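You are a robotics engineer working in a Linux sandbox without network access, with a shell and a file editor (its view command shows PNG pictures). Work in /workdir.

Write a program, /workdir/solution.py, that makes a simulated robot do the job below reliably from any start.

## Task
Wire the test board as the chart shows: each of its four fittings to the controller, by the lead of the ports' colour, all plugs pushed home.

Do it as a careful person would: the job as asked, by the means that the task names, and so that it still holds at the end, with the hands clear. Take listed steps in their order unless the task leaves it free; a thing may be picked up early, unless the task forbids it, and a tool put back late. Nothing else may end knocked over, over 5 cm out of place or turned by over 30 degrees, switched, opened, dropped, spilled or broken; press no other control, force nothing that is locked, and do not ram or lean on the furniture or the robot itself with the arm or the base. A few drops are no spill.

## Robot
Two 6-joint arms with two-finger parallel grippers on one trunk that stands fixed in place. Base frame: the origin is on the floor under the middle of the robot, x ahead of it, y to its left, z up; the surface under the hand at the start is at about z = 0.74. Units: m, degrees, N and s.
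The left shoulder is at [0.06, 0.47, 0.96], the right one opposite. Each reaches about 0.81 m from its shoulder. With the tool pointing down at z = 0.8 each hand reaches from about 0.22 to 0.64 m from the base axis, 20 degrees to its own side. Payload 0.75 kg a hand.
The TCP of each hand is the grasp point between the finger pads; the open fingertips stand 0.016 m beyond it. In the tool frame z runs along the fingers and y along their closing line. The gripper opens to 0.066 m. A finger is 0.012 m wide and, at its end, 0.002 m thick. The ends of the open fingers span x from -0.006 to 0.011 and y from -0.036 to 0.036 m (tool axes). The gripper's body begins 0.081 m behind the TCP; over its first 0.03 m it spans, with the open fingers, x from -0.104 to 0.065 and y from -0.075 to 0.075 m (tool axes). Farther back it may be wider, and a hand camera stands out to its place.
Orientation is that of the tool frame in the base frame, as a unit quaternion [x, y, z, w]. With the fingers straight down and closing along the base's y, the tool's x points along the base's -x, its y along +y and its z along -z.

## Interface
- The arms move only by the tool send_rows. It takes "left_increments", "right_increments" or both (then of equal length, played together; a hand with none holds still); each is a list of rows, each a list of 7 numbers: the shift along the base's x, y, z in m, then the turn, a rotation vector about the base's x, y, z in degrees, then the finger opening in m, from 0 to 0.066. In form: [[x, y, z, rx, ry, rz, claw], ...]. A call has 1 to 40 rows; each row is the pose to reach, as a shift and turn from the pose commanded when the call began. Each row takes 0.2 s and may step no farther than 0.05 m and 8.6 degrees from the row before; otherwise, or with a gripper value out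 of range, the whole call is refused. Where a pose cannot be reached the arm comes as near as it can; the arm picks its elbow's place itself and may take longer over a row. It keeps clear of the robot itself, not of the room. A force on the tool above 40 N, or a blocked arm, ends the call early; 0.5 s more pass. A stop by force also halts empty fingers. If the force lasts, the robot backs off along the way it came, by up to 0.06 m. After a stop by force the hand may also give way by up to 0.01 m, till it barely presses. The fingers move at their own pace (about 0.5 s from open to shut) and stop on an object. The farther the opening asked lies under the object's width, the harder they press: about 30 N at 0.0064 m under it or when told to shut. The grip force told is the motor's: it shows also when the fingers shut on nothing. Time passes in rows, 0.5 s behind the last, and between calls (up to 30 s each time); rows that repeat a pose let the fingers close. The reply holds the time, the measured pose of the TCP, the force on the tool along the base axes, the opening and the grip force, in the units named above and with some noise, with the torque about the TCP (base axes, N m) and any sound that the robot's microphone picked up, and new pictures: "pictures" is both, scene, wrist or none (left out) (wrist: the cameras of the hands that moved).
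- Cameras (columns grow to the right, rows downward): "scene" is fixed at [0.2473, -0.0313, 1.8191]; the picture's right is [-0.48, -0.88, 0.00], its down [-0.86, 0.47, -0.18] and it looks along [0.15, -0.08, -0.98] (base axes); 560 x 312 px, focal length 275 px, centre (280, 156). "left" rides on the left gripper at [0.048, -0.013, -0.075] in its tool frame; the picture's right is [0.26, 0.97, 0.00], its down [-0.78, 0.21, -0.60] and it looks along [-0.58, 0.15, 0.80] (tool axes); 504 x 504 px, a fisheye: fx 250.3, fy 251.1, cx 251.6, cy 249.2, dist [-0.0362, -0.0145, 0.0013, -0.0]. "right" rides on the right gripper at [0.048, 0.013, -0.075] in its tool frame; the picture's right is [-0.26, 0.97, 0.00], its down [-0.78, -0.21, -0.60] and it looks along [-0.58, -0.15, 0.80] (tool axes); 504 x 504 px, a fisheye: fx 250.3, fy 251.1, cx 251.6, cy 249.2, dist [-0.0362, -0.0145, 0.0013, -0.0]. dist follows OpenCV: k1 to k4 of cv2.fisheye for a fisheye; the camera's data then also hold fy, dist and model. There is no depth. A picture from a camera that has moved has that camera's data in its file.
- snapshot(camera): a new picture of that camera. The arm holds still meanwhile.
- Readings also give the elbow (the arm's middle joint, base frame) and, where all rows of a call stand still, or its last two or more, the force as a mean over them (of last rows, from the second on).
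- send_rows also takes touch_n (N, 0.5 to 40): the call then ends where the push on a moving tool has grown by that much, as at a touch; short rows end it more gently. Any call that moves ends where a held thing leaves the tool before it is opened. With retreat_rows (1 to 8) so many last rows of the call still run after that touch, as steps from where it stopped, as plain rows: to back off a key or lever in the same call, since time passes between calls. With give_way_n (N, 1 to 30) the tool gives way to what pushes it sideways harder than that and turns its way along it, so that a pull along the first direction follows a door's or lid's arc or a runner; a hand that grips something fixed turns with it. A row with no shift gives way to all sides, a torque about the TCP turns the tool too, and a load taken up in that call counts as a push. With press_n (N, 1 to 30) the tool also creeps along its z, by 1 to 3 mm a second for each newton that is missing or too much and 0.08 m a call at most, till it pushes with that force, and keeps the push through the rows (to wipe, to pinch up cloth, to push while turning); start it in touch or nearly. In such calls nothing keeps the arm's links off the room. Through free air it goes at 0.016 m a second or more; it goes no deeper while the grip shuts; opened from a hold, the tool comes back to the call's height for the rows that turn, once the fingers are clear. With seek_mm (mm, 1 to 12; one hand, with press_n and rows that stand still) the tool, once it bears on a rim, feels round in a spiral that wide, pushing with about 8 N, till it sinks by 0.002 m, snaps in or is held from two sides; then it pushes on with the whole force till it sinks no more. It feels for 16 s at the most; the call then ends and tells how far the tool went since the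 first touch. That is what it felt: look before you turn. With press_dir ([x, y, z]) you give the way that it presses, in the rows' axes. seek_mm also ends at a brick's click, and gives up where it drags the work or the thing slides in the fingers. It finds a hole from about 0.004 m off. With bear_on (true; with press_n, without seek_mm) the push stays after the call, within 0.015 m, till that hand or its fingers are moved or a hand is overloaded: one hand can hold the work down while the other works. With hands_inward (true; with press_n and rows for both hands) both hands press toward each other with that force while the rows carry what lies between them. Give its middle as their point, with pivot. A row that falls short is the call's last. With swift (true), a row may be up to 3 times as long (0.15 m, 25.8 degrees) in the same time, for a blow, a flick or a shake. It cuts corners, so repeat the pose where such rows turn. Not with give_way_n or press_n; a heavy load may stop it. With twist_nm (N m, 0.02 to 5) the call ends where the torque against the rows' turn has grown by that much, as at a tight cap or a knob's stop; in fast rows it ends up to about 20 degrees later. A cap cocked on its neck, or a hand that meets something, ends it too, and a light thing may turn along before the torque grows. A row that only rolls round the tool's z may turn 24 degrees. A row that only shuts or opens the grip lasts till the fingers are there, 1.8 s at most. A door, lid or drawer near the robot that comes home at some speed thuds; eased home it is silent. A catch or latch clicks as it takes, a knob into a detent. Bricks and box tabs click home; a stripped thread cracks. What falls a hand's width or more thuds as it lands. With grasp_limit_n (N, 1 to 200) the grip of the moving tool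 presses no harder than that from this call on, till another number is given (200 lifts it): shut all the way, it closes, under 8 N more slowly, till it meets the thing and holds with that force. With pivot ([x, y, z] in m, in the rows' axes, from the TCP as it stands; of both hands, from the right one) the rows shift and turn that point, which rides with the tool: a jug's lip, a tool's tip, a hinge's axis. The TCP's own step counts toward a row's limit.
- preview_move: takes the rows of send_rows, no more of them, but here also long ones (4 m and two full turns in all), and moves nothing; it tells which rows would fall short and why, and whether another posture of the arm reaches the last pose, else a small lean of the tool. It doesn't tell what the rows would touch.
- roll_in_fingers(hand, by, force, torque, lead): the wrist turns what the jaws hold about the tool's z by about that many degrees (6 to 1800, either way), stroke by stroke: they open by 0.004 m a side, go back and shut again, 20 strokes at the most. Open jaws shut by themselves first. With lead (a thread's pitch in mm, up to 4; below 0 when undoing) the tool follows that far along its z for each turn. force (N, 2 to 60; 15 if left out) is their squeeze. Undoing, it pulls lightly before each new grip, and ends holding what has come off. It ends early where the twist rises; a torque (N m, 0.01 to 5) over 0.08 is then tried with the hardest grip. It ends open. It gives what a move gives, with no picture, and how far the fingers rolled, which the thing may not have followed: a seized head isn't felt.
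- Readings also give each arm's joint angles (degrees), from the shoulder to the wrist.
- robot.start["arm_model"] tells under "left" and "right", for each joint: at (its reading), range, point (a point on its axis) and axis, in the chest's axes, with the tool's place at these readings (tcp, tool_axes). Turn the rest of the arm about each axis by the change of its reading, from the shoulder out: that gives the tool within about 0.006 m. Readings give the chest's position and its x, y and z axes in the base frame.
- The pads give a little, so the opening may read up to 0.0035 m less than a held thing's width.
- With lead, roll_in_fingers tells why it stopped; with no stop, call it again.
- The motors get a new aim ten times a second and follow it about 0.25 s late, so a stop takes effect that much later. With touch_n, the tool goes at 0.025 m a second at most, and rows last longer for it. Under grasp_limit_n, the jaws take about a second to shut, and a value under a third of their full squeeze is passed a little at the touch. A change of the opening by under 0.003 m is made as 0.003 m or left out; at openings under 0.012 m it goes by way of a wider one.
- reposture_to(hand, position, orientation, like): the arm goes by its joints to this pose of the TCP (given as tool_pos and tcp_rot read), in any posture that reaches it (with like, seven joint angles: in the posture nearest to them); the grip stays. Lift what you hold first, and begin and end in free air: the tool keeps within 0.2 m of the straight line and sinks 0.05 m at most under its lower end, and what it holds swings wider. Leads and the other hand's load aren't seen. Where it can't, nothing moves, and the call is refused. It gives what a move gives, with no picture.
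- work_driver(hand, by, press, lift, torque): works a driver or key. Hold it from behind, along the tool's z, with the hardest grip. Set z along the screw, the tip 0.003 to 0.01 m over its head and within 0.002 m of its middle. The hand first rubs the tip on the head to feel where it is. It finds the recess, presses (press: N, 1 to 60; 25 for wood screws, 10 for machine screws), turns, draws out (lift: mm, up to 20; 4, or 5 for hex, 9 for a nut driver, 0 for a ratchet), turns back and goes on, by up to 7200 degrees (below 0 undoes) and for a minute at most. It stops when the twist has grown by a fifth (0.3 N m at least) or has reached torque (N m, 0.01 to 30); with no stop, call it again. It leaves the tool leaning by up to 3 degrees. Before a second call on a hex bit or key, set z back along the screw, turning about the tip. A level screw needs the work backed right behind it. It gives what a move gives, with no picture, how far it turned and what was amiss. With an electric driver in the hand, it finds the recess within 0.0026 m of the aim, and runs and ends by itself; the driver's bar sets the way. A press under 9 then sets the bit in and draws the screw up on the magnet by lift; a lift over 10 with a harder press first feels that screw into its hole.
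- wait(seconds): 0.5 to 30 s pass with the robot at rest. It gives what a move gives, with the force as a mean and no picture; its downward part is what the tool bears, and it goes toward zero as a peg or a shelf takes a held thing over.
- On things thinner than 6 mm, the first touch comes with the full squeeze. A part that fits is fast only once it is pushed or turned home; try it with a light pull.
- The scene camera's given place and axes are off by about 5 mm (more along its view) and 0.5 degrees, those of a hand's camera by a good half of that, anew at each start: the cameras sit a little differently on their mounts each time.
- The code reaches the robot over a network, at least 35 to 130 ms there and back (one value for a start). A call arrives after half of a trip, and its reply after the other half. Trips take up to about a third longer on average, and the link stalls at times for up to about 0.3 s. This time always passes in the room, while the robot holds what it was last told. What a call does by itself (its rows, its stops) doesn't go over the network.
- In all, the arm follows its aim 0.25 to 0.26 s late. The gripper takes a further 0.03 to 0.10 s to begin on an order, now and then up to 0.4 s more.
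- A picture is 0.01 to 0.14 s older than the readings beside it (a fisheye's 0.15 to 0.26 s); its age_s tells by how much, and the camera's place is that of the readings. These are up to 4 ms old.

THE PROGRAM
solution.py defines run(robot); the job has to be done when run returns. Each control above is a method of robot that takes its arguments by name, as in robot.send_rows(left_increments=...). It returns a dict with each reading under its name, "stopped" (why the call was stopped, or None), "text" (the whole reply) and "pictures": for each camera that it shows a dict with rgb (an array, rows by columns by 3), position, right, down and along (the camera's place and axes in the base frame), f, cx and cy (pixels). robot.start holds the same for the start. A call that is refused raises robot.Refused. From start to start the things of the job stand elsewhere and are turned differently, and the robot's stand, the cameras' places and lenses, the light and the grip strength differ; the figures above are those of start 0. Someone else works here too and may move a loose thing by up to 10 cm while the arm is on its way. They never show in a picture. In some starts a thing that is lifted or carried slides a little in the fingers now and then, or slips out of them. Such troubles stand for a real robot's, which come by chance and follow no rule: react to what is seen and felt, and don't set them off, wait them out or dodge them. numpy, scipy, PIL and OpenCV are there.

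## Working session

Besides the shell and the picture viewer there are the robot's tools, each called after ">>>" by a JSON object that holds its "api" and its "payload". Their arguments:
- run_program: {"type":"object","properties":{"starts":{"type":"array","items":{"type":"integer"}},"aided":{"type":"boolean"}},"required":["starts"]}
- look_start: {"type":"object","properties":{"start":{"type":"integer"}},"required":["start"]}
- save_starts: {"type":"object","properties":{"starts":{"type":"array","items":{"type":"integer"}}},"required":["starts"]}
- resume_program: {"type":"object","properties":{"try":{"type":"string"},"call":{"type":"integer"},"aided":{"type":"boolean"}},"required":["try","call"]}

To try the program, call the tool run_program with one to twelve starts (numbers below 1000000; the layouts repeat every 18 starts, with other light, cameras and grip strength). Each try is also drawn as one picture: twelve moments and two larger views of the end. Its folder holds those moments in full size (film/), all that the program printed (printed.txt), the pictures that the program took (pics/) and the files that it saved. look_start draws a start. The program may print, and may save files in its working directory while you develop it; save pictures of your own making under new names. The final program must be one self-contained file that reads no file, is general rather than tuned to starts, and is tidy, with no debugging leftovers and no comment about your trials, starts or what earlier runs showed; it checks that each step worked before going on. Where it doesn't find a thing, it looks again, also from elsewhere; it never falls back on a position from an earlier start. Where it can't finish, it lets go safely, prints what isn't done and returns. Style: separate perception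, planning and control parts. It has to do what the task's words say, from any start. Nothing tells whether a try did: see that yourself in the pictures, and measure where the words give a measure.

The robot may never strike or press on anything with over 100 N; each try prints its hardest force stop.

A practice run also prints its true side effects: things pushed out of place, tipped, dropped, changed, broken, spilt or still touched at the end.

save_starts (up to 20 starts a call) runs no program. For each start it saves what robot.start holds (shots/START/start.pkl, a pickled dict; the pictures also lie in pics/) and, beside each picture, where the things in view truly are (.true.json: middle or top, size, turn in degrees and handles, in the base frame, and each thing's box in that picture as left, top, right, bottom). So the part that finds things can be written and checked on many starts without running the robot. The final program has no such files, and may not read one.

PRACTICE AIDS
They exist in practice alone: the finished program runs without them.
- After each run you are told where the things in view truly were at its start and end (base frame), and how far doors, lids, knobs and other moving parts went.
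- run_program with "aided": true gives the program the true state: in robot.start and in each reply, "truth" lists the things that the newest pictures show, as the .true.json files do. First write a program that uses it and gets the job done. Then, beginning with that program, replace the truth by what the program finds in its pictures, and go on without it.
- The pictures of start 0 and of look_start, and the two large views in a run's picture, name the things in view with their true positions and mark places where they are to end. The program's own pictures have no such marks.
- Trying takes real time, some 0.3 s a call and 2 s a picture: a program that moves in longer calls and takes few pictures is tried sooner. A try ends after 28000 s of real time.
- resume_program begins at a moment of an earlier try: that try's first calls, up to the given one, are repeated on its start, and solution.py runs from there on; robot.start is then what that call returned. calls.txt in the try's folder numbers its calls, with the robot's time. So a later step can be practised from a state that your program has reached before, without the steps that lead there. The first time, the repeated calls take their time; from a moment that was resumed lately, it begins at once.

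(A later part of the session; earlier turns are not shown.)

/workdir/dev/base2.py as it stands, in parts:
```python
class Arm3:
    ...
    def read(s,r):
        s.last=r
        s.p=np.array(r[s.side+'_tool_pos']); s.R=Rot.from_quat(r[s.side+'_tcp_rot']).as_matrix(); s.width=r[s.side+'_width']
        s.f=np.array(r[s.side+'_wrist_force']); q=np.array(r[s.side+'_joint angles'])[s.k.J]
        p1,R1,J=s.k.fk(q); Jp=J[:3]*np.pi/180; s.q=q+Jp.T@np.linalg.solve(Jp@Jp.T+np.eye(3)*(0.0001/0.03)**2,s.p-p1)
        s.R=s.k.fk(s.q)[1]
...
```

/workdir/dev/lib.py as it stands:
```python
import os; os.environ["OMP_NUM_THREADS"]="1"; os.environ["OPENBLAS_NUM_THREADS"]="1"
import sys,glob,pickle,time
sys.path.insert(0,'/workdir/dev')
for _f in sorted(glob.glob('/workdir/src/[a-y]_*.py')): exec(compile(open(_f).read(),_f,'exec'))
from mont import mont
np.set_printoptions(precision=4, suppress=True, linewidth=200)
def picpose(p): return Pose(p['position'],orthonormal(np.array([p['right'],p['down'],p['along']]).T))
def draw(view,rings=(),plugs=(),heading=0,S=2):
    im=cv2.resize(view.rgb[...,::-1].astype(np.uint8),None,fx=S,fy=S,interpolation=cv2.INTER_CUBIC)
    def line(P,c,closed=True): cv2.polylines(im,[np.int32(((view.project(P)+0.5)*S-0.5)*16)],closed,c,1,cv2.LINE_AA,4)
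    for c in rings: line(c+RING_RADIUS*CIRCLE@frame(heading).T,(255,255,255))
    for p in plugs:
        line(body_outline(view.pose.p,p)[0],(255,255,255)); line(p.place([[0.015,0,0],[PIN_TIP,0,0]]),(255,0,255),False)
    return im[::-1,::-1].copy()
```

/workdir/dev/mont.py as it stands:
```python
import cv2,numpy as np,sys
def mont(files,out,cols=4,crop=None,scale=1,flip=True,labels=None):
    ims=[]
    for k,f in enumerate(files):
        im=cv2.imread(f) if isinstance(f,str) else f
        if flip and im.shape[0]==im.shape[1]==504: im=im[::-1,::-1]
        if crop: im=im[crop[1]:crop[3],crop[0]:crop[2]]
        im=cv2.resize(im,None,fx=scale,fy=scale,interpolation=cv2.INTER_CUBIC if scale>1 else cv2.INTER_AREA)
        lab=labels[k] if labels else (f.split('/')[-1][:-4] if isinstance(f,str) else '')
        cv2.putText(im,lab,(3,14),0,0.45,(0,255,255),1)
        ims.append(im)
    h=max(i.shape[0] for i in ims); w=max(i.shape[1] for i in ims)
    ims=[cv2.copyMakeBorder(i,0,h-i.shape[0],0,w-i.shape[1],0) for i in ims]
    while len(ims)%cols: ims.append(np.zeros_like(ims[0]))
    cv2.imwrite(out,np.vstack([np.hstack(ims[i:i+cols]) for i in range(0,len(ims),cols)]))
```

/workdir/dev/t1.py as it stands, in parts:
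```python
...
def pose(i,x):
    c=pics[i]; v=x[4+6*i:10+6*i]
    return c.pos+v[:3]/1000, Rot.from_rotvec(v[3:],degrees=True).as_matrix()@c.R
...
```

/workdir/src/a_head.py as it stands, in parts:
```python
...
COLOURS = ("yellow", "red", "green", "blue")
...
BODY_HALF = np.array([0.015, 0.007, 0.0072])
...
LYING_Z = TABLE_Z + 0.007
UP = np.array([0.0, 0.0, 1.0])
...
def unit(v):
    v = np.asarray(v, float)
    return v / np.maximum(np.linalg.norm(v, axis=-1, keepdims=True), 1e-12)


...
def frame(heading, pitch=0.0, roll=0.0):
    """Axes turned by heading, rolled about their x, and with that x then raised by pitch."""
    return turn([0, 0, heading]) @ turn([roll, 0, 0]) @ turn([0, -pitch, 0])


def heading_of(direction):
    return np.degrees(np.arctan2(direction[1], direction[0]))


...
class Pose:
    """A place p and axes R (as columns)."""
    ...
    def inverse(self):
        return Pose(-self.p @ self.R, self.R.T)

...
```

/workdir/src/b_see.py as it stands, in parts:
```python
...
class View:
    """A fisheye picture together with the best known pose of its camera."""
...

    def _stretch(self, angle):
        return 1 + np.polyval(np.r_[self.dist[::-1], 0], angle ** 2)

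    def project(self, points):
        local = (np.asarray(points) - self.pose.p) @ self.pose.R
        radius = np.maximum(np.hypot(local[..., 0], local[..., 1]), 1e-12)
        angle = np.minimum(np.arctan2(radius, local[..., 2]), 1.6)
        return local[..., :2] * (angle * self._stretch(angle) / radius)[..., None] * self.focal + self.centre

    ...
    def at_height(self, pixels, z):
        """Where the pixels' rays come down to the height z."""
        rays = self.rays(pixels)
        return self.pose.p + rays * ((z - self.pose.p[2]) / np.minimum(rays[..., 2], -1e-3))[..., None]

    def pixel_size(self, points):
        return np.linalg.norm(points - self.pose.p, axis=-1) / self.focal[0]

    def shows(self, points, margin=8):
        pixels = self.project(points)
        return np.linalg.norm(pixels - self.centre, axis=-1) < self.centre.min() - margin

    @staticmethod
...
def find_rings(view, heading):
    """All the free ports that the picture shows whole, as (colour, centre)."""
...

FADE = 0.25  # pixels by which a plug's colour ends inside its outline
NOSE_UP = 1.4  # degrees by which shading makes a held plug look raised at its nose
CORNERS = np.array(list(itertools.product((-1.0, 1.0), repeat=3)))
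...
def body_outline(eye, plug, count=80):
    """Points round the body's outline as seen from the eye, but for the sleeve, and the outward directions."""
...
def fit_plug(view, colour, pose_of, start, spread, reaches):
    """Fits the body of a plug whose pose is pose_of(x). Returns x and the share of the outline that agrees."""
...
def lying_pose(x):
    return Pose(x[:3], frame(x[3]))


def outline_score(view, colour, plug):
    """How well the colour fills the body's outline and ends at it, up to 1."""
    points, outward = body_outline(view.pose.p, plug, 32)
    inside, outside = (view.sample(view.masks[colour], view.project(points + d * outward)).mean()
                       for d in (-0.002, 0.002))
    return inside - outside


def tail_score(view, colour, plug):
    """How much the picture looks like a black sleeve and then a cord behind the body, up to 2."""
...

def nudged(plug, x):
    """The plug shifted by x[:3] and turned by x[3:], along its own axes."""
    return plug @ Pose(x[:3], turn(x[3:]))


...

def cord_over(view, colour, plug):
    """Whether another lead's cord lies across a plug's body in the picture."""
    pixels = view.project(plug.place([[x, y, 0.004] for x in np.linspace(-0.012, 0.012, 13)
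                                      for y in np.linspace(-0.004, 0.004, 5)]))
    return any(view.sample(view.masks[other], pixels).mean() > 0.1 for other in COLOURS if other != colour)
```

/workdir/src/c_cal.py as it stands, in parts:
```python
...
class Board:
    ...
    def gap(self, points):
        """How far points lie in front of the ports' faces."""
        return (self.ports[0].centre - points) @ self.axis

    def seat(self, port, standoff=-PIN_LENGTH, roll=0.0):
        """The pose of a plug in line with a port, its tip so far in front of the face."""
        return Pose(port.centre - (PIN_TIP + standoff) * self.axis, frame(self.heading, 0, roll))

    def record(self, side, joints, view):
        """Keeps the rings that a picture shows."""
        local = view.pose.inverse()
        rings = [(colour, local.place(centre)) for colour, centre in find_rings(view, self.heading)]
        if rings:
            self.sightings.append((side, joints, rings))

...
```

View /workdir/tmp/a.png

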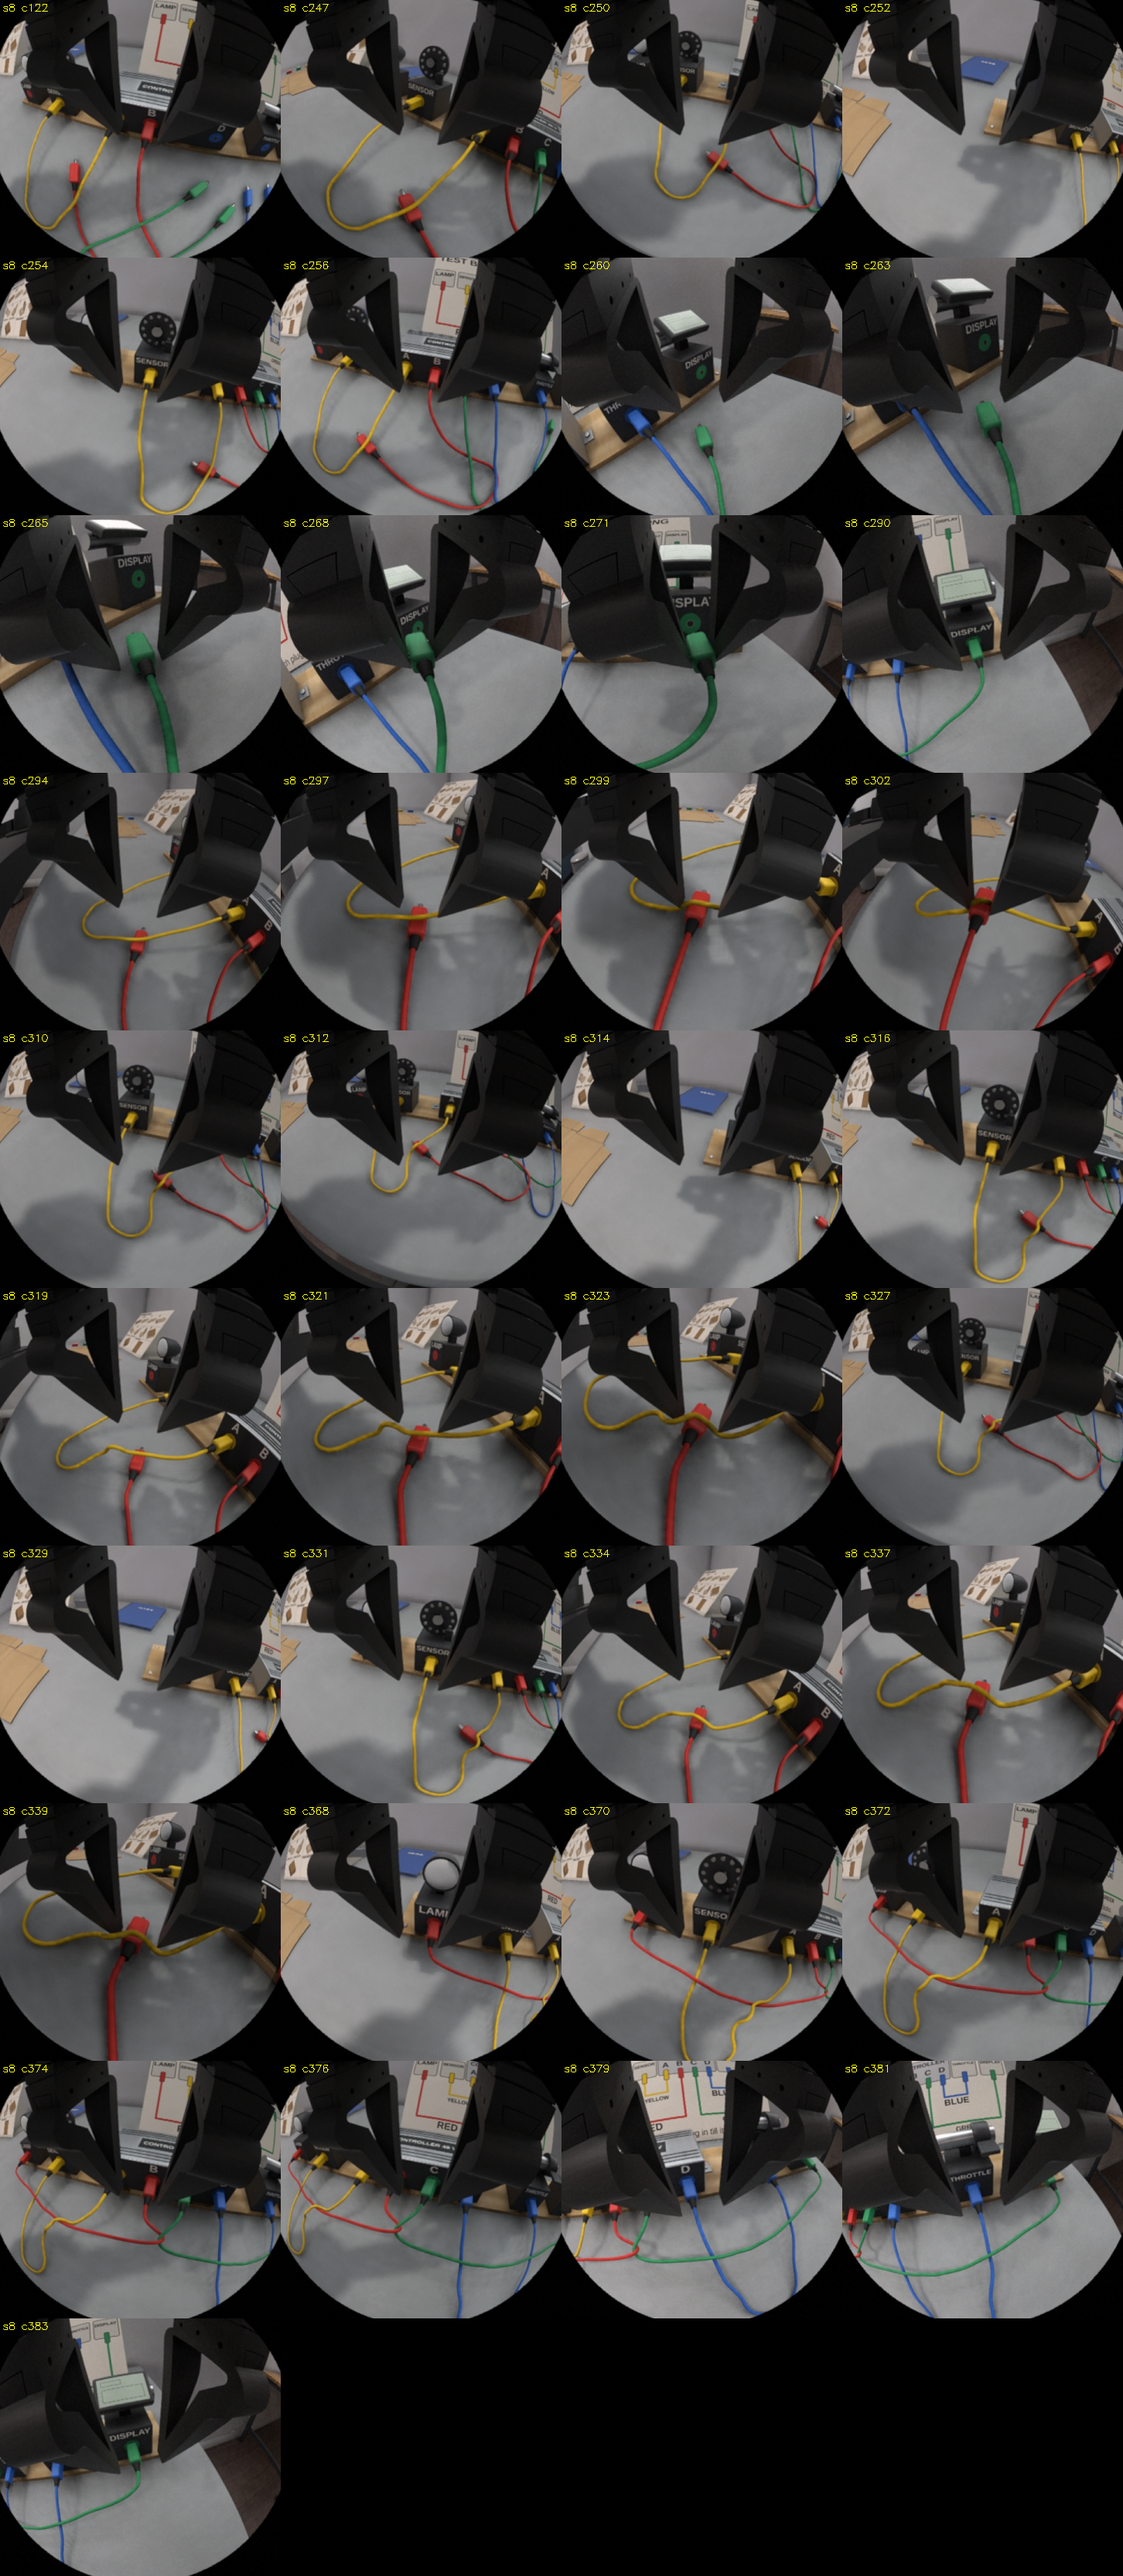

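```bash
cd /workdir; ls runs/018_start10/pics | head -5; cat dev/w2.py | head -30; cat > dev/d1.py <<'EOF'
import sys,glob,pickle,numpy as np
np.set_printoptions(precision=1,suppress=True,linewidth=200)
for r in sys.argv[1:]:
  for d in sorted(glob.glob(f'/workdir/runs/{r}*'),key=lambda d:int(d.split('start')[1])):
    LOG,C=pickle.load(open(d+'/log.pkl','rb')); out=[]; steps=[]
    for e in LOG:
        if e['tag']=='step': steps.append(e['a'])
        if e['tag']=='push':
            d6=[s[1][0] for s in steps if s[0]==6]; d9=[s[1][0] for s in steps if s[0]==9]
            out.append('%s%s%.1f/%.1f'%(e['side'][0],'' if 'snap' in e['a'][1] else 'X',d9[-1] if d9 else np.nan,e['a'][0][0])); steps=[]
    print(d.split('/')[-1],[e['n'] for e in LOG if e['tag']=='PLAN'][0],' '.join(out))
EOF
python3 dev/d1.py 017 018
```

```text
000_left.json
000_left.png
000_right.json
000_right.png
000_scene.json
from lib import *
def records(pat,tag='inhand'):
    R=[]
    for d in sorted(sum([glob.glob(f'runs/{p}*') for p in pat.split(',')],[])):
        LOG,C=pickle.load(open(d+'/log.pkl','rb'))
        for k,e in enumerate(LOG):
            if e['tag']==tag and 'pic' in e and e.get('truth'):
                T=[t for t in e['truth'] if t['name']==e['colour']+' plug']
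                if not T: continue
                t=min(T,key=lambda t:np.linalg.norm(e['plug'][0]-t['centre']))
                if np.linalg.norm(e['plug'][0]-t['centre'])>0.03: continue
                R.append(dict(run=d.split('/')[-1],n=e['n'],colour=e['colour'],pic=e['pic'],cam=Pose(*e['cam']),prior=Pose(*e['prior']),plug=Pose(*e['plug']),tool=Pose(*e['tool']),t=t,side=e['side'],atport=k+1<len(LOG) and LOG[k+1]['tag']=='ring'))
    return R
def pitch_of(p): return np.degrees(np.arcsin(p.R[2,0]))
if __name__=='__main__':
    R=records('012,016'); pickle.dump([{k:(v if not isinstance(v,Pose) else (v.p,v.R)) for k,v in r.items()} for r in R],open('tmp/inhand.pkl','wb'))
    E=[]
    for r in R:
        v=View(r['pic'],r['cam']); p,s=track_plug(v,r['colour'],r['prior'],[.003,.0015,.003,.05,8,.05],0.0)
        E.append((r['atport'],COLOURS.index(r['colour']),r['t']['tilt']-90,pitch_of(p)-(r['t']['tilt']-90),s))
        if abs(E[-1][3])>4 or abs(E[-1][2])>4: print(r['run'],r['n'],r['colour'],np.round(E[-1],2))
    E=np.array(E)
    for a in (0,1):
        for c in range(4):
            m=(E[:,0]==a)&(E[:,1]==c); print(a,COLOURS[c],m.sum(),'mean %.1f sd %.1f'%(E[m,3].mean(),E[m,3].std()))
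017_start0 22 l3.8/8.9 r4.3/8.0 l3.5/7.9 l3.8/8.4 r4.2/9.0 r3.9/7.7 l5.3/9.1 r4.1/8.0
017_start2 22 r5.8/10.6 l4.3/9.1 l5.0/8.9 l4.0/8.2 r4.9/9.6 r5.2/8.9 l4.7/7.7 r5.9/10.0
017_start4 22 l3.6/8.7 l4.4/8.9 lX1.4/1.4 l2.6/7.5 r4.4/9.3 r5.3/9.2 r4.3/8.6 l3.9/7.8 r5.0/10.5
017_start7 22 l4.2/8.8 l4.0/8.6 l4.5/9.1 l3.3/7.8 r3.3/7.8 r4.1/9.2 l6.9/10.4 r3.2/8.3
018_start1 22 l3.1/6.9 l4.2/8.2 l3.7/7.8 r3.6/7.5 r3.8/7.6 r4.2/9.0 l5.6/9.4 r4.1/8.2
018_start3 22 l4.8/9.0 l3.9/9.0 l5.5/9.8 l4.3/9.0 r5.0/9.4 r4.7/9.4 r5.4/9.3 l3.9/7.9
018_start5 22 l3.7/6.7 l3.6/8.1 l4.0/8.3 r5.2/9.7 r5.1/9.9 r6.3/10.0 r5.9/10.5 r5.8/10.7
018_start6 22 l2.4/7.2 l4.0/8.9 r5.0/9.3 r5.7/10.3 r5.8/9.6 l4.6/9.5 r5.4/8.5 r4.5/8.5
018_start8 22 l4.4/8.8 l4.6/9.8 l4.5/9.1 l3.8/7.4 r4.8/9.5 r4.6/8.5 r3.8/8.2 l6.7/10.9
018_start9 22 r6.0/11.6 l3.3/8.1 l4.5/9.4 r5.8/10.8 r6.0/9.8 r6.5/10.4 l4.7/8.5 r5.9/10.5
018_start10 44 lX1.1/1.1 lX0.8/0.8 lX-3.3/-3.3
```

```bash
cd /workdir; cat > dev/r1.py <<'EOF'
from lib import *
import json
from PIL import Image
def load_pics(d):
    LOG,C=pickle.load(open(d+'/log.pkl','rb')); P=[f for f in sorted(glob.glob(d+'/pics/*.png'),key=lambda f:int(f.split('/')[-1].split('_')[0])) if not f.split('/')[-1].startswith('000_')]
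    S=[n+1 for n,c in enumerate(C) if c[0]=='snapshot']; out={}
    for n,f in zip(S,P):
        side=C[n-1][1]['camera']
        if side=='scene': continue
        out[n]=(side,f,C[n-1][2])
    return LOG,C,out
def getpic(f):
    j=json.load(open(f[:-4]+'.json')); j['rgb']=np.array(Image.open(f).convert('RGB')); return j
if __name__=='__main__':
    d='runs/'+sys.argv[1]; LOG,C,P=load_pics(d)
    print(os.listdir(d+'/pics')[5:10], open(P[min(P)][1][:-4]+'.json').read()[:600])
    for n in sorted(P)[:int(sys.argv[2])]:
        side,f,r=P[n]; pic=getpic(f); v=View(pic,picpose(pic))
        print(n,side,[(c[0],p.round(3).tolist()) for c,p in find_rings(v,0)])
EOF
python3 dev/r1.py 018_start10 20
```

```text
['459_right.png', '371_right.json', '1495_right.json', '221_right.png', '1395_right.png'] {"position": [0.2924, 0.3478, 0.9841], "right": [-0.2444, 0.9668, -0.0741], "down": [0.5971, 0.2103, 0.7741], "along": [0.7641, 0.145, -0.6287], "f": 250.3, "cx": 251.6, "cy": 249.2, "fy": 251.1, "dist": [-0.0362, -0.0145, 0.0013, -0.0], "model": "fisheye", "age_s": 0.212}
3 left [('y', [0.487, 0.2, 0.774]), ('r', [0.492, 0.309, 0.778])]
5 left [('y', [0.493, 0.081, 0.777]), ('r', [0.506, 0.306, 0.782])]
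7 left [('y', [0.497, 0.083, 0.778]), ('y', [0.505, 0.199, 0.778]), ('r', [0.493, 0.035, 0.778]), ('r', [0.503, 0.308, 0.788])]
9 left [('y', [0.507, 0.081, 0.782]), ('y', [0.509, 0.198, 0.787]), ('b', [0.499, -0.07, 0.78])]
11 left [('y', [0.503, 0.192, 0.794]), ('r', [0.507, 0.031, 0.784]), ('g', [0.506, -0.02, 0.782]), ('b', [0.504, -0.071, 0.781])]
14 right [('g', [0.488, -0.299, 0.772])]
16 right [('g', [0.51, -0.03, 0.775]), ('g', [0.479, -0.302, 0.773]), ('b', [0.508, -0.078, 0.772])]
18 right [('g', [0.49, -0.032, 0.773]), ('b', [0.486, -0.082, 0.772])]
20 right [('y', [0.506, 0.07, 0.771]), ('b', [0.487, -0.081, 0.772])]
22 right [('y', [0.491, 0.067, 0.767]), ('r', [0.485, 0.018, 0.768]), ('g', [0.482, -0.032, 0.767]), ('b', [0.485, -0.086, 0.759])]
25 left [('r', [0.496, 0.304, 0.777])]
27 left [('y', [0.496, 0.195, 0.779]), ('r', [0.503, 0.306, 0.781])]
29 left [('y', [0.503, 0.196, 0.781]), ('g', [0.49, -0.018, 0.777])]
31 left [('y', [0.504, 0.081, 0.78]), ('r', [0.5, 0.03, 0.78])]
33 left [('y', [0.504, 0.193, 0.793]), ('r', [0.505, 0.03, 0.784]), ('g', [0.504, -0.021, 0.783]), ('b', [0.5, -0.071, 0.782])]
36 right [('g', [0.49, -0.302, 0.772])]
38 right [('g', [0.478, -0.302, 0.773]), ('b', [0.493, -0.195, 0.772])]
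40 right [('b', [0.48, -0.193, 0.774])]
42 right [('g', [0.492, -0.029, 0.772]), ('b', [0.485, -0.079, 0.773])]
44 right [('y', [0.498, 0.069, 0.769]), ('r', [0.492, 0.019, 0.769]), ('g', [0.487, -0.03, 0.769])]
```

```bash
cd /workdir; cp src/b_see.py tmp/b_see_018.py; python3 - <<'EOF'
p='/workdir/src/b_see.py'; s=open(p).read()
a=s.index("def outline_score("); b=s.index("def nudged(")
new='''def tail_score(view, colour, plug, shifts=np.zeros(3)):
    """How much the picture looks like a black sleeve and then a cord behind the (shifted) body, up to 2."""

    def sample(image, points):
        return view.sample(image, view.project(shifts[..., None, :] + plug.place(points)))

    sleeve = sample(view.value, [[-x, y, 0.001] for x in (0.0195, 0.021, 0.0225) for y in (-0.001, 0.001)])
    beside = sample(view.value, [[x, y, -0.007] for x in (-0.035, 0.035) for y in (-0.016, 0.016)])
    cord = [sample(view.masks[colour], [[-x, y, -0.002] for y in np.arange(-0.006, 0.0061, 0.0015)]).max(-1)
            for x in (0.031, 0.035, 0.039)]
    return 1 - sleeve.mean(-1) / np.maximum(beside.max(-1), 0.05) + np.mean(cord, axis=0)


def likeness(view, colour, mask, plug, shifts):
    """How much the picture looks like the plug at each shift: colour up to its outline, and a tail behind it."""
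    points, outward = body_outline(view.pose.p, plug, 32)
    inside, outside = (view.sample(mask, view.project(shifts[:, None] + points + d * outward)).mean(1)
                       for d in (-0.002, 0.002))
    return inside - 0.6 * outside + 0.25 * tail_score(view, colour, plug, shifts) + 0.05 * plug.R[0, 0]


def plug_cores(view, mask):
    """Groups of places on the table where a mask is as thick as a plug's body."""
    thickness = cv2.distanceTransform(mask, cv2.DIST_L2, 5)
    pixels = np.argwhere(thickness > 2)[:, ::-1]
    places = view.at_height(pixels, LYING_Z)
    sizes = view.pixel_size(places)
    thick = (thickness[pixels[:, 1], pixels[:, 0]] * sizes > 0.0042) & (sizes < 0.5 / view.focal[0])
    cores = np.zeros_like(mask)
    cores[pixels[thick, 1], pixels[thick, 0]] = 1
    count, labels = cv2.connectedComponents(cores)
    groups = [labels[pixels[:, 1], pixels[:, 0]] == label for label in range(1, count)]
    return [np.unique(np.round(places[group] / 0.003), axis=0) * [0.003, 0.003, 0] + LYING_Z * UP
            for group in groups if 1e-5 < np.sum(sizes[group] ** 2) < 1.3e-3]


def find_plugs(view, colour):
    """The poses of the plugs of a colour that lie on the table, also side by side or under a cord."""
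    gaps = cv2.morphologyEx(view.masks[colour], cv2.MORPH_CLOSE, np.ones((13, 13)))
    mask = view.masks[colour] | gaps & cv2.dilate(view.other_colours(colour), np.ones((5, 5)))
    found = []
    for places in plug_cores(view, mask):
        for _ in range(2):
            for plug in found:
                places = places[np.any(np.abs(plug.inverse().place(places)) > [0.025, 0.011, 1], axis=1)]
            if not len(places):
                break
            middle, headings = places.mean(0), np.arange(-180, 180, 12.0)
            scores = np.array([likeness(view, colour, mask, Pose(middle, frame(h)), places - middle) for h in headings])
            heading, place = np.unravel_index(np.argmax(scores), scores.shape)
            if scores.max() < 0.8:
                break
            x, share = fit_plug(view, colour, lying_pose, [*places[place], headings[heading]],
                                [0.008, 0.008, 0.008, 12], (5, 3, 2, 2))
            plug = lying_pose(x)
            if share < 0.4 or abs(x[2] - LYING_Z) > 0.045 or tail_score(view, colour, plug) < 1.0:
                break
            if all(np.linalg.norm(plug.p - other.p) > 0.01 for other in found):
                found.append(plug)
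    return found


'''
s=s[:a]+new+s[b:]
s=s.replace('''    def _stretch(self, angle):''','''    def other_colours(self, colour):
        return np.max([mask for other, mask in self.masks.items() if other != colour], axis=0)

    def _stretch(self, angle):''')
open(p,'w').write(s)
EOF
cat > dev/r2.py <<'EOF'
from r1 import *
from multiprocessing import Pool
OLD={}; 
for f in ('src/a_head.py','tmp/b_see_018.py'): exec(open(f).read(),OLD)
def ok(v,p):
    dist=np.linalg.norm(p.p-v.pose.p); return dist<0.33 and abs(p.p[2]-LYING_Z)<0.02+0.04*dist
def job(a):
    d,n,f=a; pic=getpic(f); v=View(pic,picpose(pic)); out=[]; t=0
    for c in COLOURS:
        t0=time.time(); new=[p for p in find_plugs(v,c) if ok(v,p)]; t+=time.time()-t0
        old=[p for p,_ in OLD['find_plugs'](v,c) if ok(v,p)]
        same=lambda p,q: np.linalg.norm(v.project(p.p)-v.project(q.p))*v.pixel_size(p.p)<0.004 and p.R[:,0]@q.R[:,0]>0.98
        out+=[('both',c,p.p,p.R) for p in new if any(same(p,q) for q in old)]
        out+=[('new',c,p.p,p.R) for p in new if not any(same(p,q) for q in old)]
        out+=[('old',c,p.p,p.R) for p in old if not any(same(p,q) for q in new)]
    return d,n,f,out,t
if __name__=='__main__':
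    J=[]
    for d in sorted(glob.glob('runs/01[78]*')):
        LOG,C,P=load_pics(d)
        held={e['n'] for e in LOG if e['tag'] in('inhand',)}
        J+=[(d,n,P[n][1]) for n in P if n not in held and n<(230 if d.endswith('10') else 999)]
    with Pool(8) as pool: R=pool.map(job,J,8)
    pickle.dump(R,open('tmp/r2.pkl','wb'))
    import collections; print(len(J),collections.Counter(o[0] for r in R for o in r[3]),np.mean([r[4] for r in R]))
EOF
nproc; time python3 dev/r2.py
```

```text
2
693 Counter({'both': 1428, 'new': 260, 'old': 30}) 4.852708843363312
real	9m31.253s
user	18m38.872s
sys	0m6.092s
```

```bash
cd /workdir; cat > dev/r3.py <<'EOF'
from r1 import *
R=pickle.load(open('tmp/r2.pkl','rb')); kind=sys.argv[1]; N=int(sys.argv[2])
items=[(d,n,f,o) for d,n,f,out,t in R for o in out if o[0]==kind]
if kind=='new': items=[it for it in items if not any(o[0]=='old' and o[1]==it[3][1] and np.linalg.norm(o[2]-it[3][2])<0.03 for r in R if r[2]==it[2] for o in r[3])]
print(len(items)); idx=np.linspace(0,len(items)-1,min(N,len(items))).astype(int); T=[]
for i in idx:
    d,n,f,(k,c,p,Rm)=items[i]; pic=getpic(f); v=View(pic,picpose(pic)); pl=Pose(p,Rm)
    im=draw(v,plugs=[pl]); u=(v.project(p)+.5)*2; u=np.array(im.shape[1::-1])-u; h=int(0.04/v.pixel_size(p)*2)
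    cr=cv2.getRectSubPix(im,(2*h,2*h),tuple(map(float,u))); cr=cv2.resize(cr,(110,110),interpolation=cv2.INTER_AREA)
    cv2.putText(cr,'%s %d z%d'%(d.split('start')[1],n,(p[2]-LYING_Z)*1000),(1,10),0,0.35,(0,255,255),1); T.append(cr)
while len(T)%10: T.append(T[0]*0)
cv2.imwrite('tmp/a.png',np.vstack([np.hstack(T[i:i+10]) for i in range(0,len(T),10)]))
EOF
python3 dev/r3.py old 30; cp tmp/a.png tmp/b.png; python3 dev/r3.py new 70; python3 -c "
import cv2,numpy as np; cv2.imwrite('/workdir/tmp/a.png',np.vstack([cv2.imread('/workdir/tmp/b.png'),np.full((8,1100,3),255,np.uint8),cv2.imread('/workdir/tmp/a.png')]))"
```

```text
30
250
```

View /workdir/tmp/a.png

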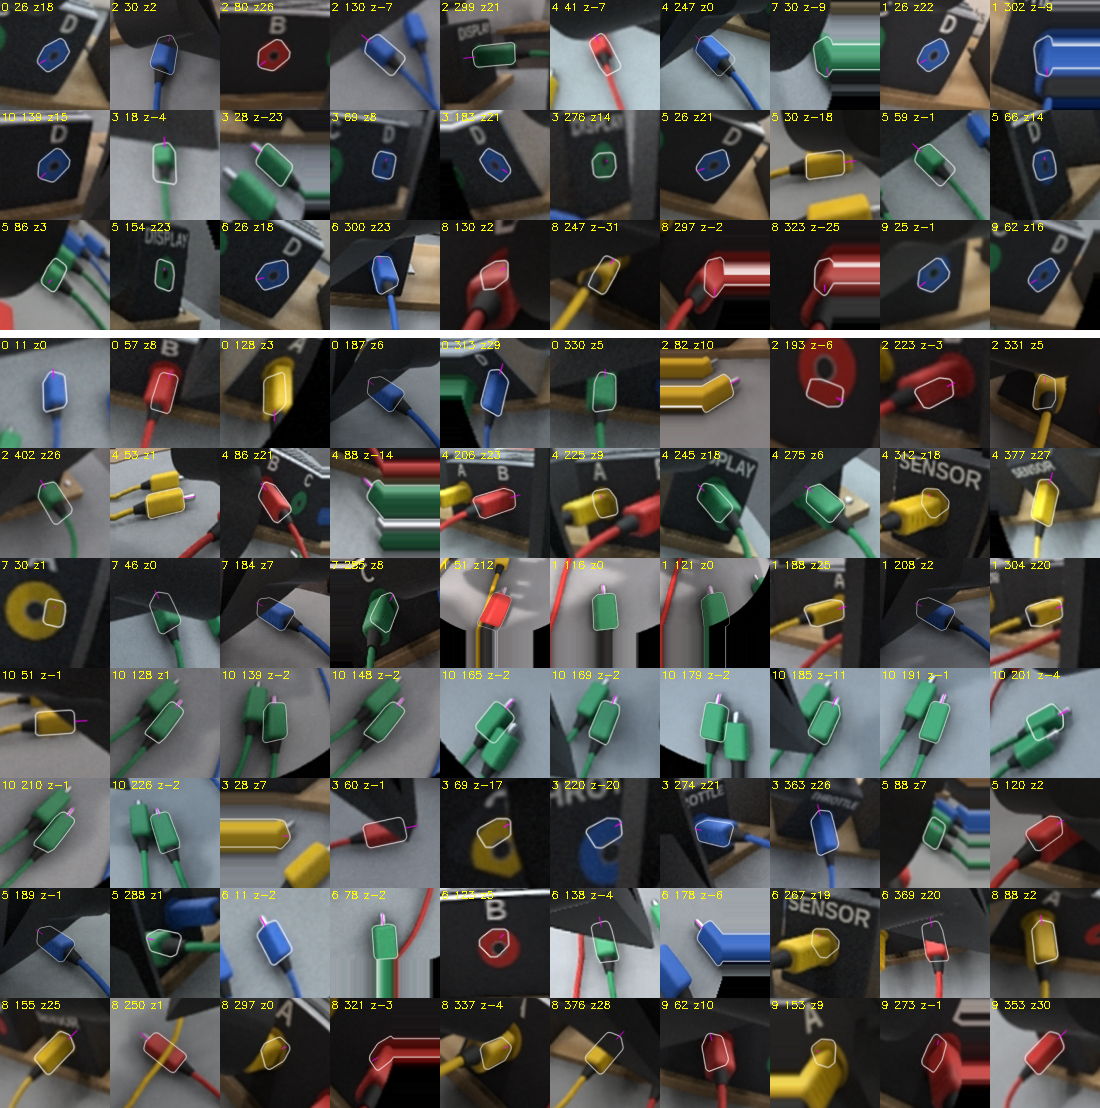

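```bash
cd /workdir; python3 - <<'EOF'
p='/workdir/src/b_see.py'; s=open(p).read()
s=s.replace('''def plug_cores(view, mask):
    """Groups of places on the table where a mask is as thick as a plug's body."""''','''def plug_cores(view, mask, allowed):
    """Groups of allowed places on the table where a mask is as thick as a plug's body."""''')
s=s.replace('''    thick = (thickness[pixels[:, 1], pixels[:, 0]] * sizes > 0.0042) & (sizes < 0.5 / view.focal[0])
''','''    thick = (thickness[pixels[:, 1], pixels[:, 0]] * sizes > 0.0042) & (sizes < SIGHT / view.focal[0]) & allowed(places)
''')
s=s.replace('''def find_plugs(view, colour):
    """The poses of the plugs of a colour that lie on the table, also side by side or under a cord."""''','''def find_plugs(view, colour, allowed):
    """The poses of the plugs of a colour that lie on the allowed places, also side by side or under a cord."""''')
s=s.replace("for places in plug_cores(view, mask):","for places in plug_cores(view, mask, allowed):")
s=s.replace('''            if share < 0.4 or abs(x[2] - LYING_Z) > 0.045 or tail_score(view, colour, plug) < 1.0:
                break
''','''            low = abs(x[2] - LYING_Z) < 0.012 + 10 * view.pixel_size(plug.p)
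            whole = view.shows(plug.place(CORNERS * BODY_HALF), 0).all()
            if share < 0.4 or not (low and whole) or tail_score(view, colour, plug) < 1.0:
                break
            plug = Pose(view.at_height(view.project(plug.p), LYING_Z), plug.R)
''')
s=s.replace("FADE = 0.25","SIGHT = 0.33  # how far from the camera plugs are looked for\nFADE = 0.25")
s=s.replace('''    def shows(self, points, margin=8):
        pixels = self.project(points)
        return np.linalg.norm(pixels - self.centre, axis=-1) < self.centre.min() - margin
''','''    def shows(self, points):
        pixels = self.project(points)
        return np.linalg.norm(pixels - self.centre, axis=-1) < self.centre.min()
''').replace("view.shows(plug.place(CORNERS * BODY_HALF), 0)","view.shows(plug.place(CORNERS * BODY_HALF))")
a=s.index("def cord_over(")
s=s[:a]+'''def trace_cord(view, colour, plug):
    """Poses along the cord behind a lying plug, at the height of the plug's middle and with x toward the plug."""
    across = np.arange(-0.005, 0.0051, 0.0005)
    places, heading, lost = [plug.place([-0.022, 0, 0]), plug.place([-0.028, 0, 0])], heading_of(plug.R[:, 0]), 0
    holds = []
    while len(holds) < 14 and lost < 3:
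        ahead = Pose(places[-1], frame(heading)) @ Pose([-0.006, 0, 0], np.eye(3))
        seen = view.sample(view.masks[colour], view.project(ahead.place([[0, y, -0.003] for y in across])))
        lost = 0 if seen.sum() > 3 and view.shows(ahead.p) else lost + 1
        places.append(ahead.p if lost else ahead.place([0, seen @ across / seen.sum(), 0]))
        heading = heading_of(places[-3] - places[-1])
        if not lost:
            holds.append(Pose(places[-1], frame(heading)))
    return holds


def clutter(view, colour, hold, own, reach):
    """The share of the fingers' room at a hold, out to reach on either side, that other cords and plugs take.

    own is the half width of what is to be gripped.
    """
    room = np.array([[x, y, 0] for x in np.linspace(-0.013, 0.007, 11) for y in np.linspace(-reach, reach, 21)])
    pixels = view.project(hold.place(room))
    beside = view.sample(view.masks[colour], pixels) * (np.abs(room[:, 1]) > own + 0.004)
    return np.maximum(view.sample(view.other_colours(colour), pixels), beside).mean()


def cord_over(view, colour, plug):
    """Whether another lead's cord lies across a plug's body in the picture."""
    pixels = view.project(plug.place([[x, y, 0.004] for x in np.linspace(-0.012, 0.012, 13)
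                                      for y in np.linspace(-0.004, 0.004, 5)]))
    return view.sample(view.other_colours(colour), pixels).mean() > 0.1
'''
open(p,'w').write(s)
p='/workdir/src/c_cal.py'; s=open(p).read()
s=s.replace('''    def record(self, side, joints, view):''','''    def open_table(self, eye, colour, places):
        """Which places lie in front of the ports, and are not seen through a seated plug of that colour."""
        clear, rays = self.gap(places) > 0.005, unit(places - eye)
        for port in self.ports:
            if port.colour == colour and port.plugged:
                for point in self.seat(port).place([[-0.01, 0, 0], [0, 0, 0], [0.01, 0, 0]]):
                    clear &= np.linalg.norm(np.cross(rays, point - eye), axis=1) > 0.013
        return clear

    def record(self, side, joints, view):''')
open(p,'w').write(s)
EOF
grep -n "shows(" src/*.py
cat > dev/r4.py <<'EOF'
from r1 import *
# clutter at the hover pictures of all picks
rows=[];T=[]
for d in sorted(glob.glob('runs/01[78]*')):
    LOG,C,P=load_pics(d)
    for e in LOG:
        if e['tag']=='PLAN' and e['n']<(330 if d.endswith('10') else 999):
            n=min(k for k in P if k>e['n']); c=e['a'][0]; pic=getpic(P[n][1]); v=View(pic,picpose(pic))
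            t0=time.time(); F=find_plugs(v,c,lambda p:p[:,0]<e['a'][4][0]+0.005); t=time.time()-t0
            if not F: print(d,n,'none'); continue
            pl=min(F,key=lambda p:np.linalg.norm(p.p-e['a'][1])); H=trace_cord(v,c,pl)
            cl=clutter(v,c,pl,0.007,0.017); ch=[clutter(v,c,h,0.002,0.012) for h in H]
            rows.append((cl,d,n,len(H),t))
            if cl>0.012:
                im=draw(v,plugs=[pl])[::-1,::-1].copy()
                for h,k in zip(H,ch): cv2.circle(im,tuple(np.int32(v.project(h.p-[0,0,.003])*2+.5)),3,(255,255,255) if k<0.01 else (0,0,0),-1)
                cv2.polylines(im,[np.int32(v.project(pl.place([[-.013,-.017,0],[.007,-.017,0],[.007,.017,0],[-.013,.017,0]]))*2)],True,(255,255,0),1)
                u=v.project(pl.place([-.025,0,0]))*2; cr=cv2.getRectSubPix(im,(400,400),tuple(map(float,u)))[::-1,::-1]; cr=cv2.resize(cr,(220,220),interpolation=cv2.INTER_AREA)
                cv2.putText(cr,'%s %d %.3f'%(d.split('start')[1],n,cl),(1,12),0,0.45,(0,255,255),1); T.append(cr)
print(len(rows),np.round(sorted(r[0] for r in rows)[-30:],3),np.percentile([r[3] for r in rows],[0,10,50]),np.mean([r[4] for r in rows]))
while len(T)%6: T.append(T[0]*0)
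cv2.imwrite('tmp/a.png',np.vstack([np.hstack(T[i:i+6]) for i in range(0,len(T),6)]))
EOF
python3 dev/r4.py
```

```text
src/b_see.py:58:    def shows(self, points):
src/b_see.py:290:            whole = view.shows(plug.place(CORNERS * BODY_HALF)).all()
src/b_see.py:342:        lost = 0 if seen.sum() > 3 and view.shows(ahead.p) else lost + 1
112 [0.    0.    0.    0.    0.    0.    0.    0.    0.    0.    0.    0.    0.    0.    0.    0.    0.    0.    0.    0.024 0.06  0.151 0.162 0.166 0.173 0.174 0.175 0.178 0.19  0.224] [ 4.  9. 10.] 0.14237722967352187
```

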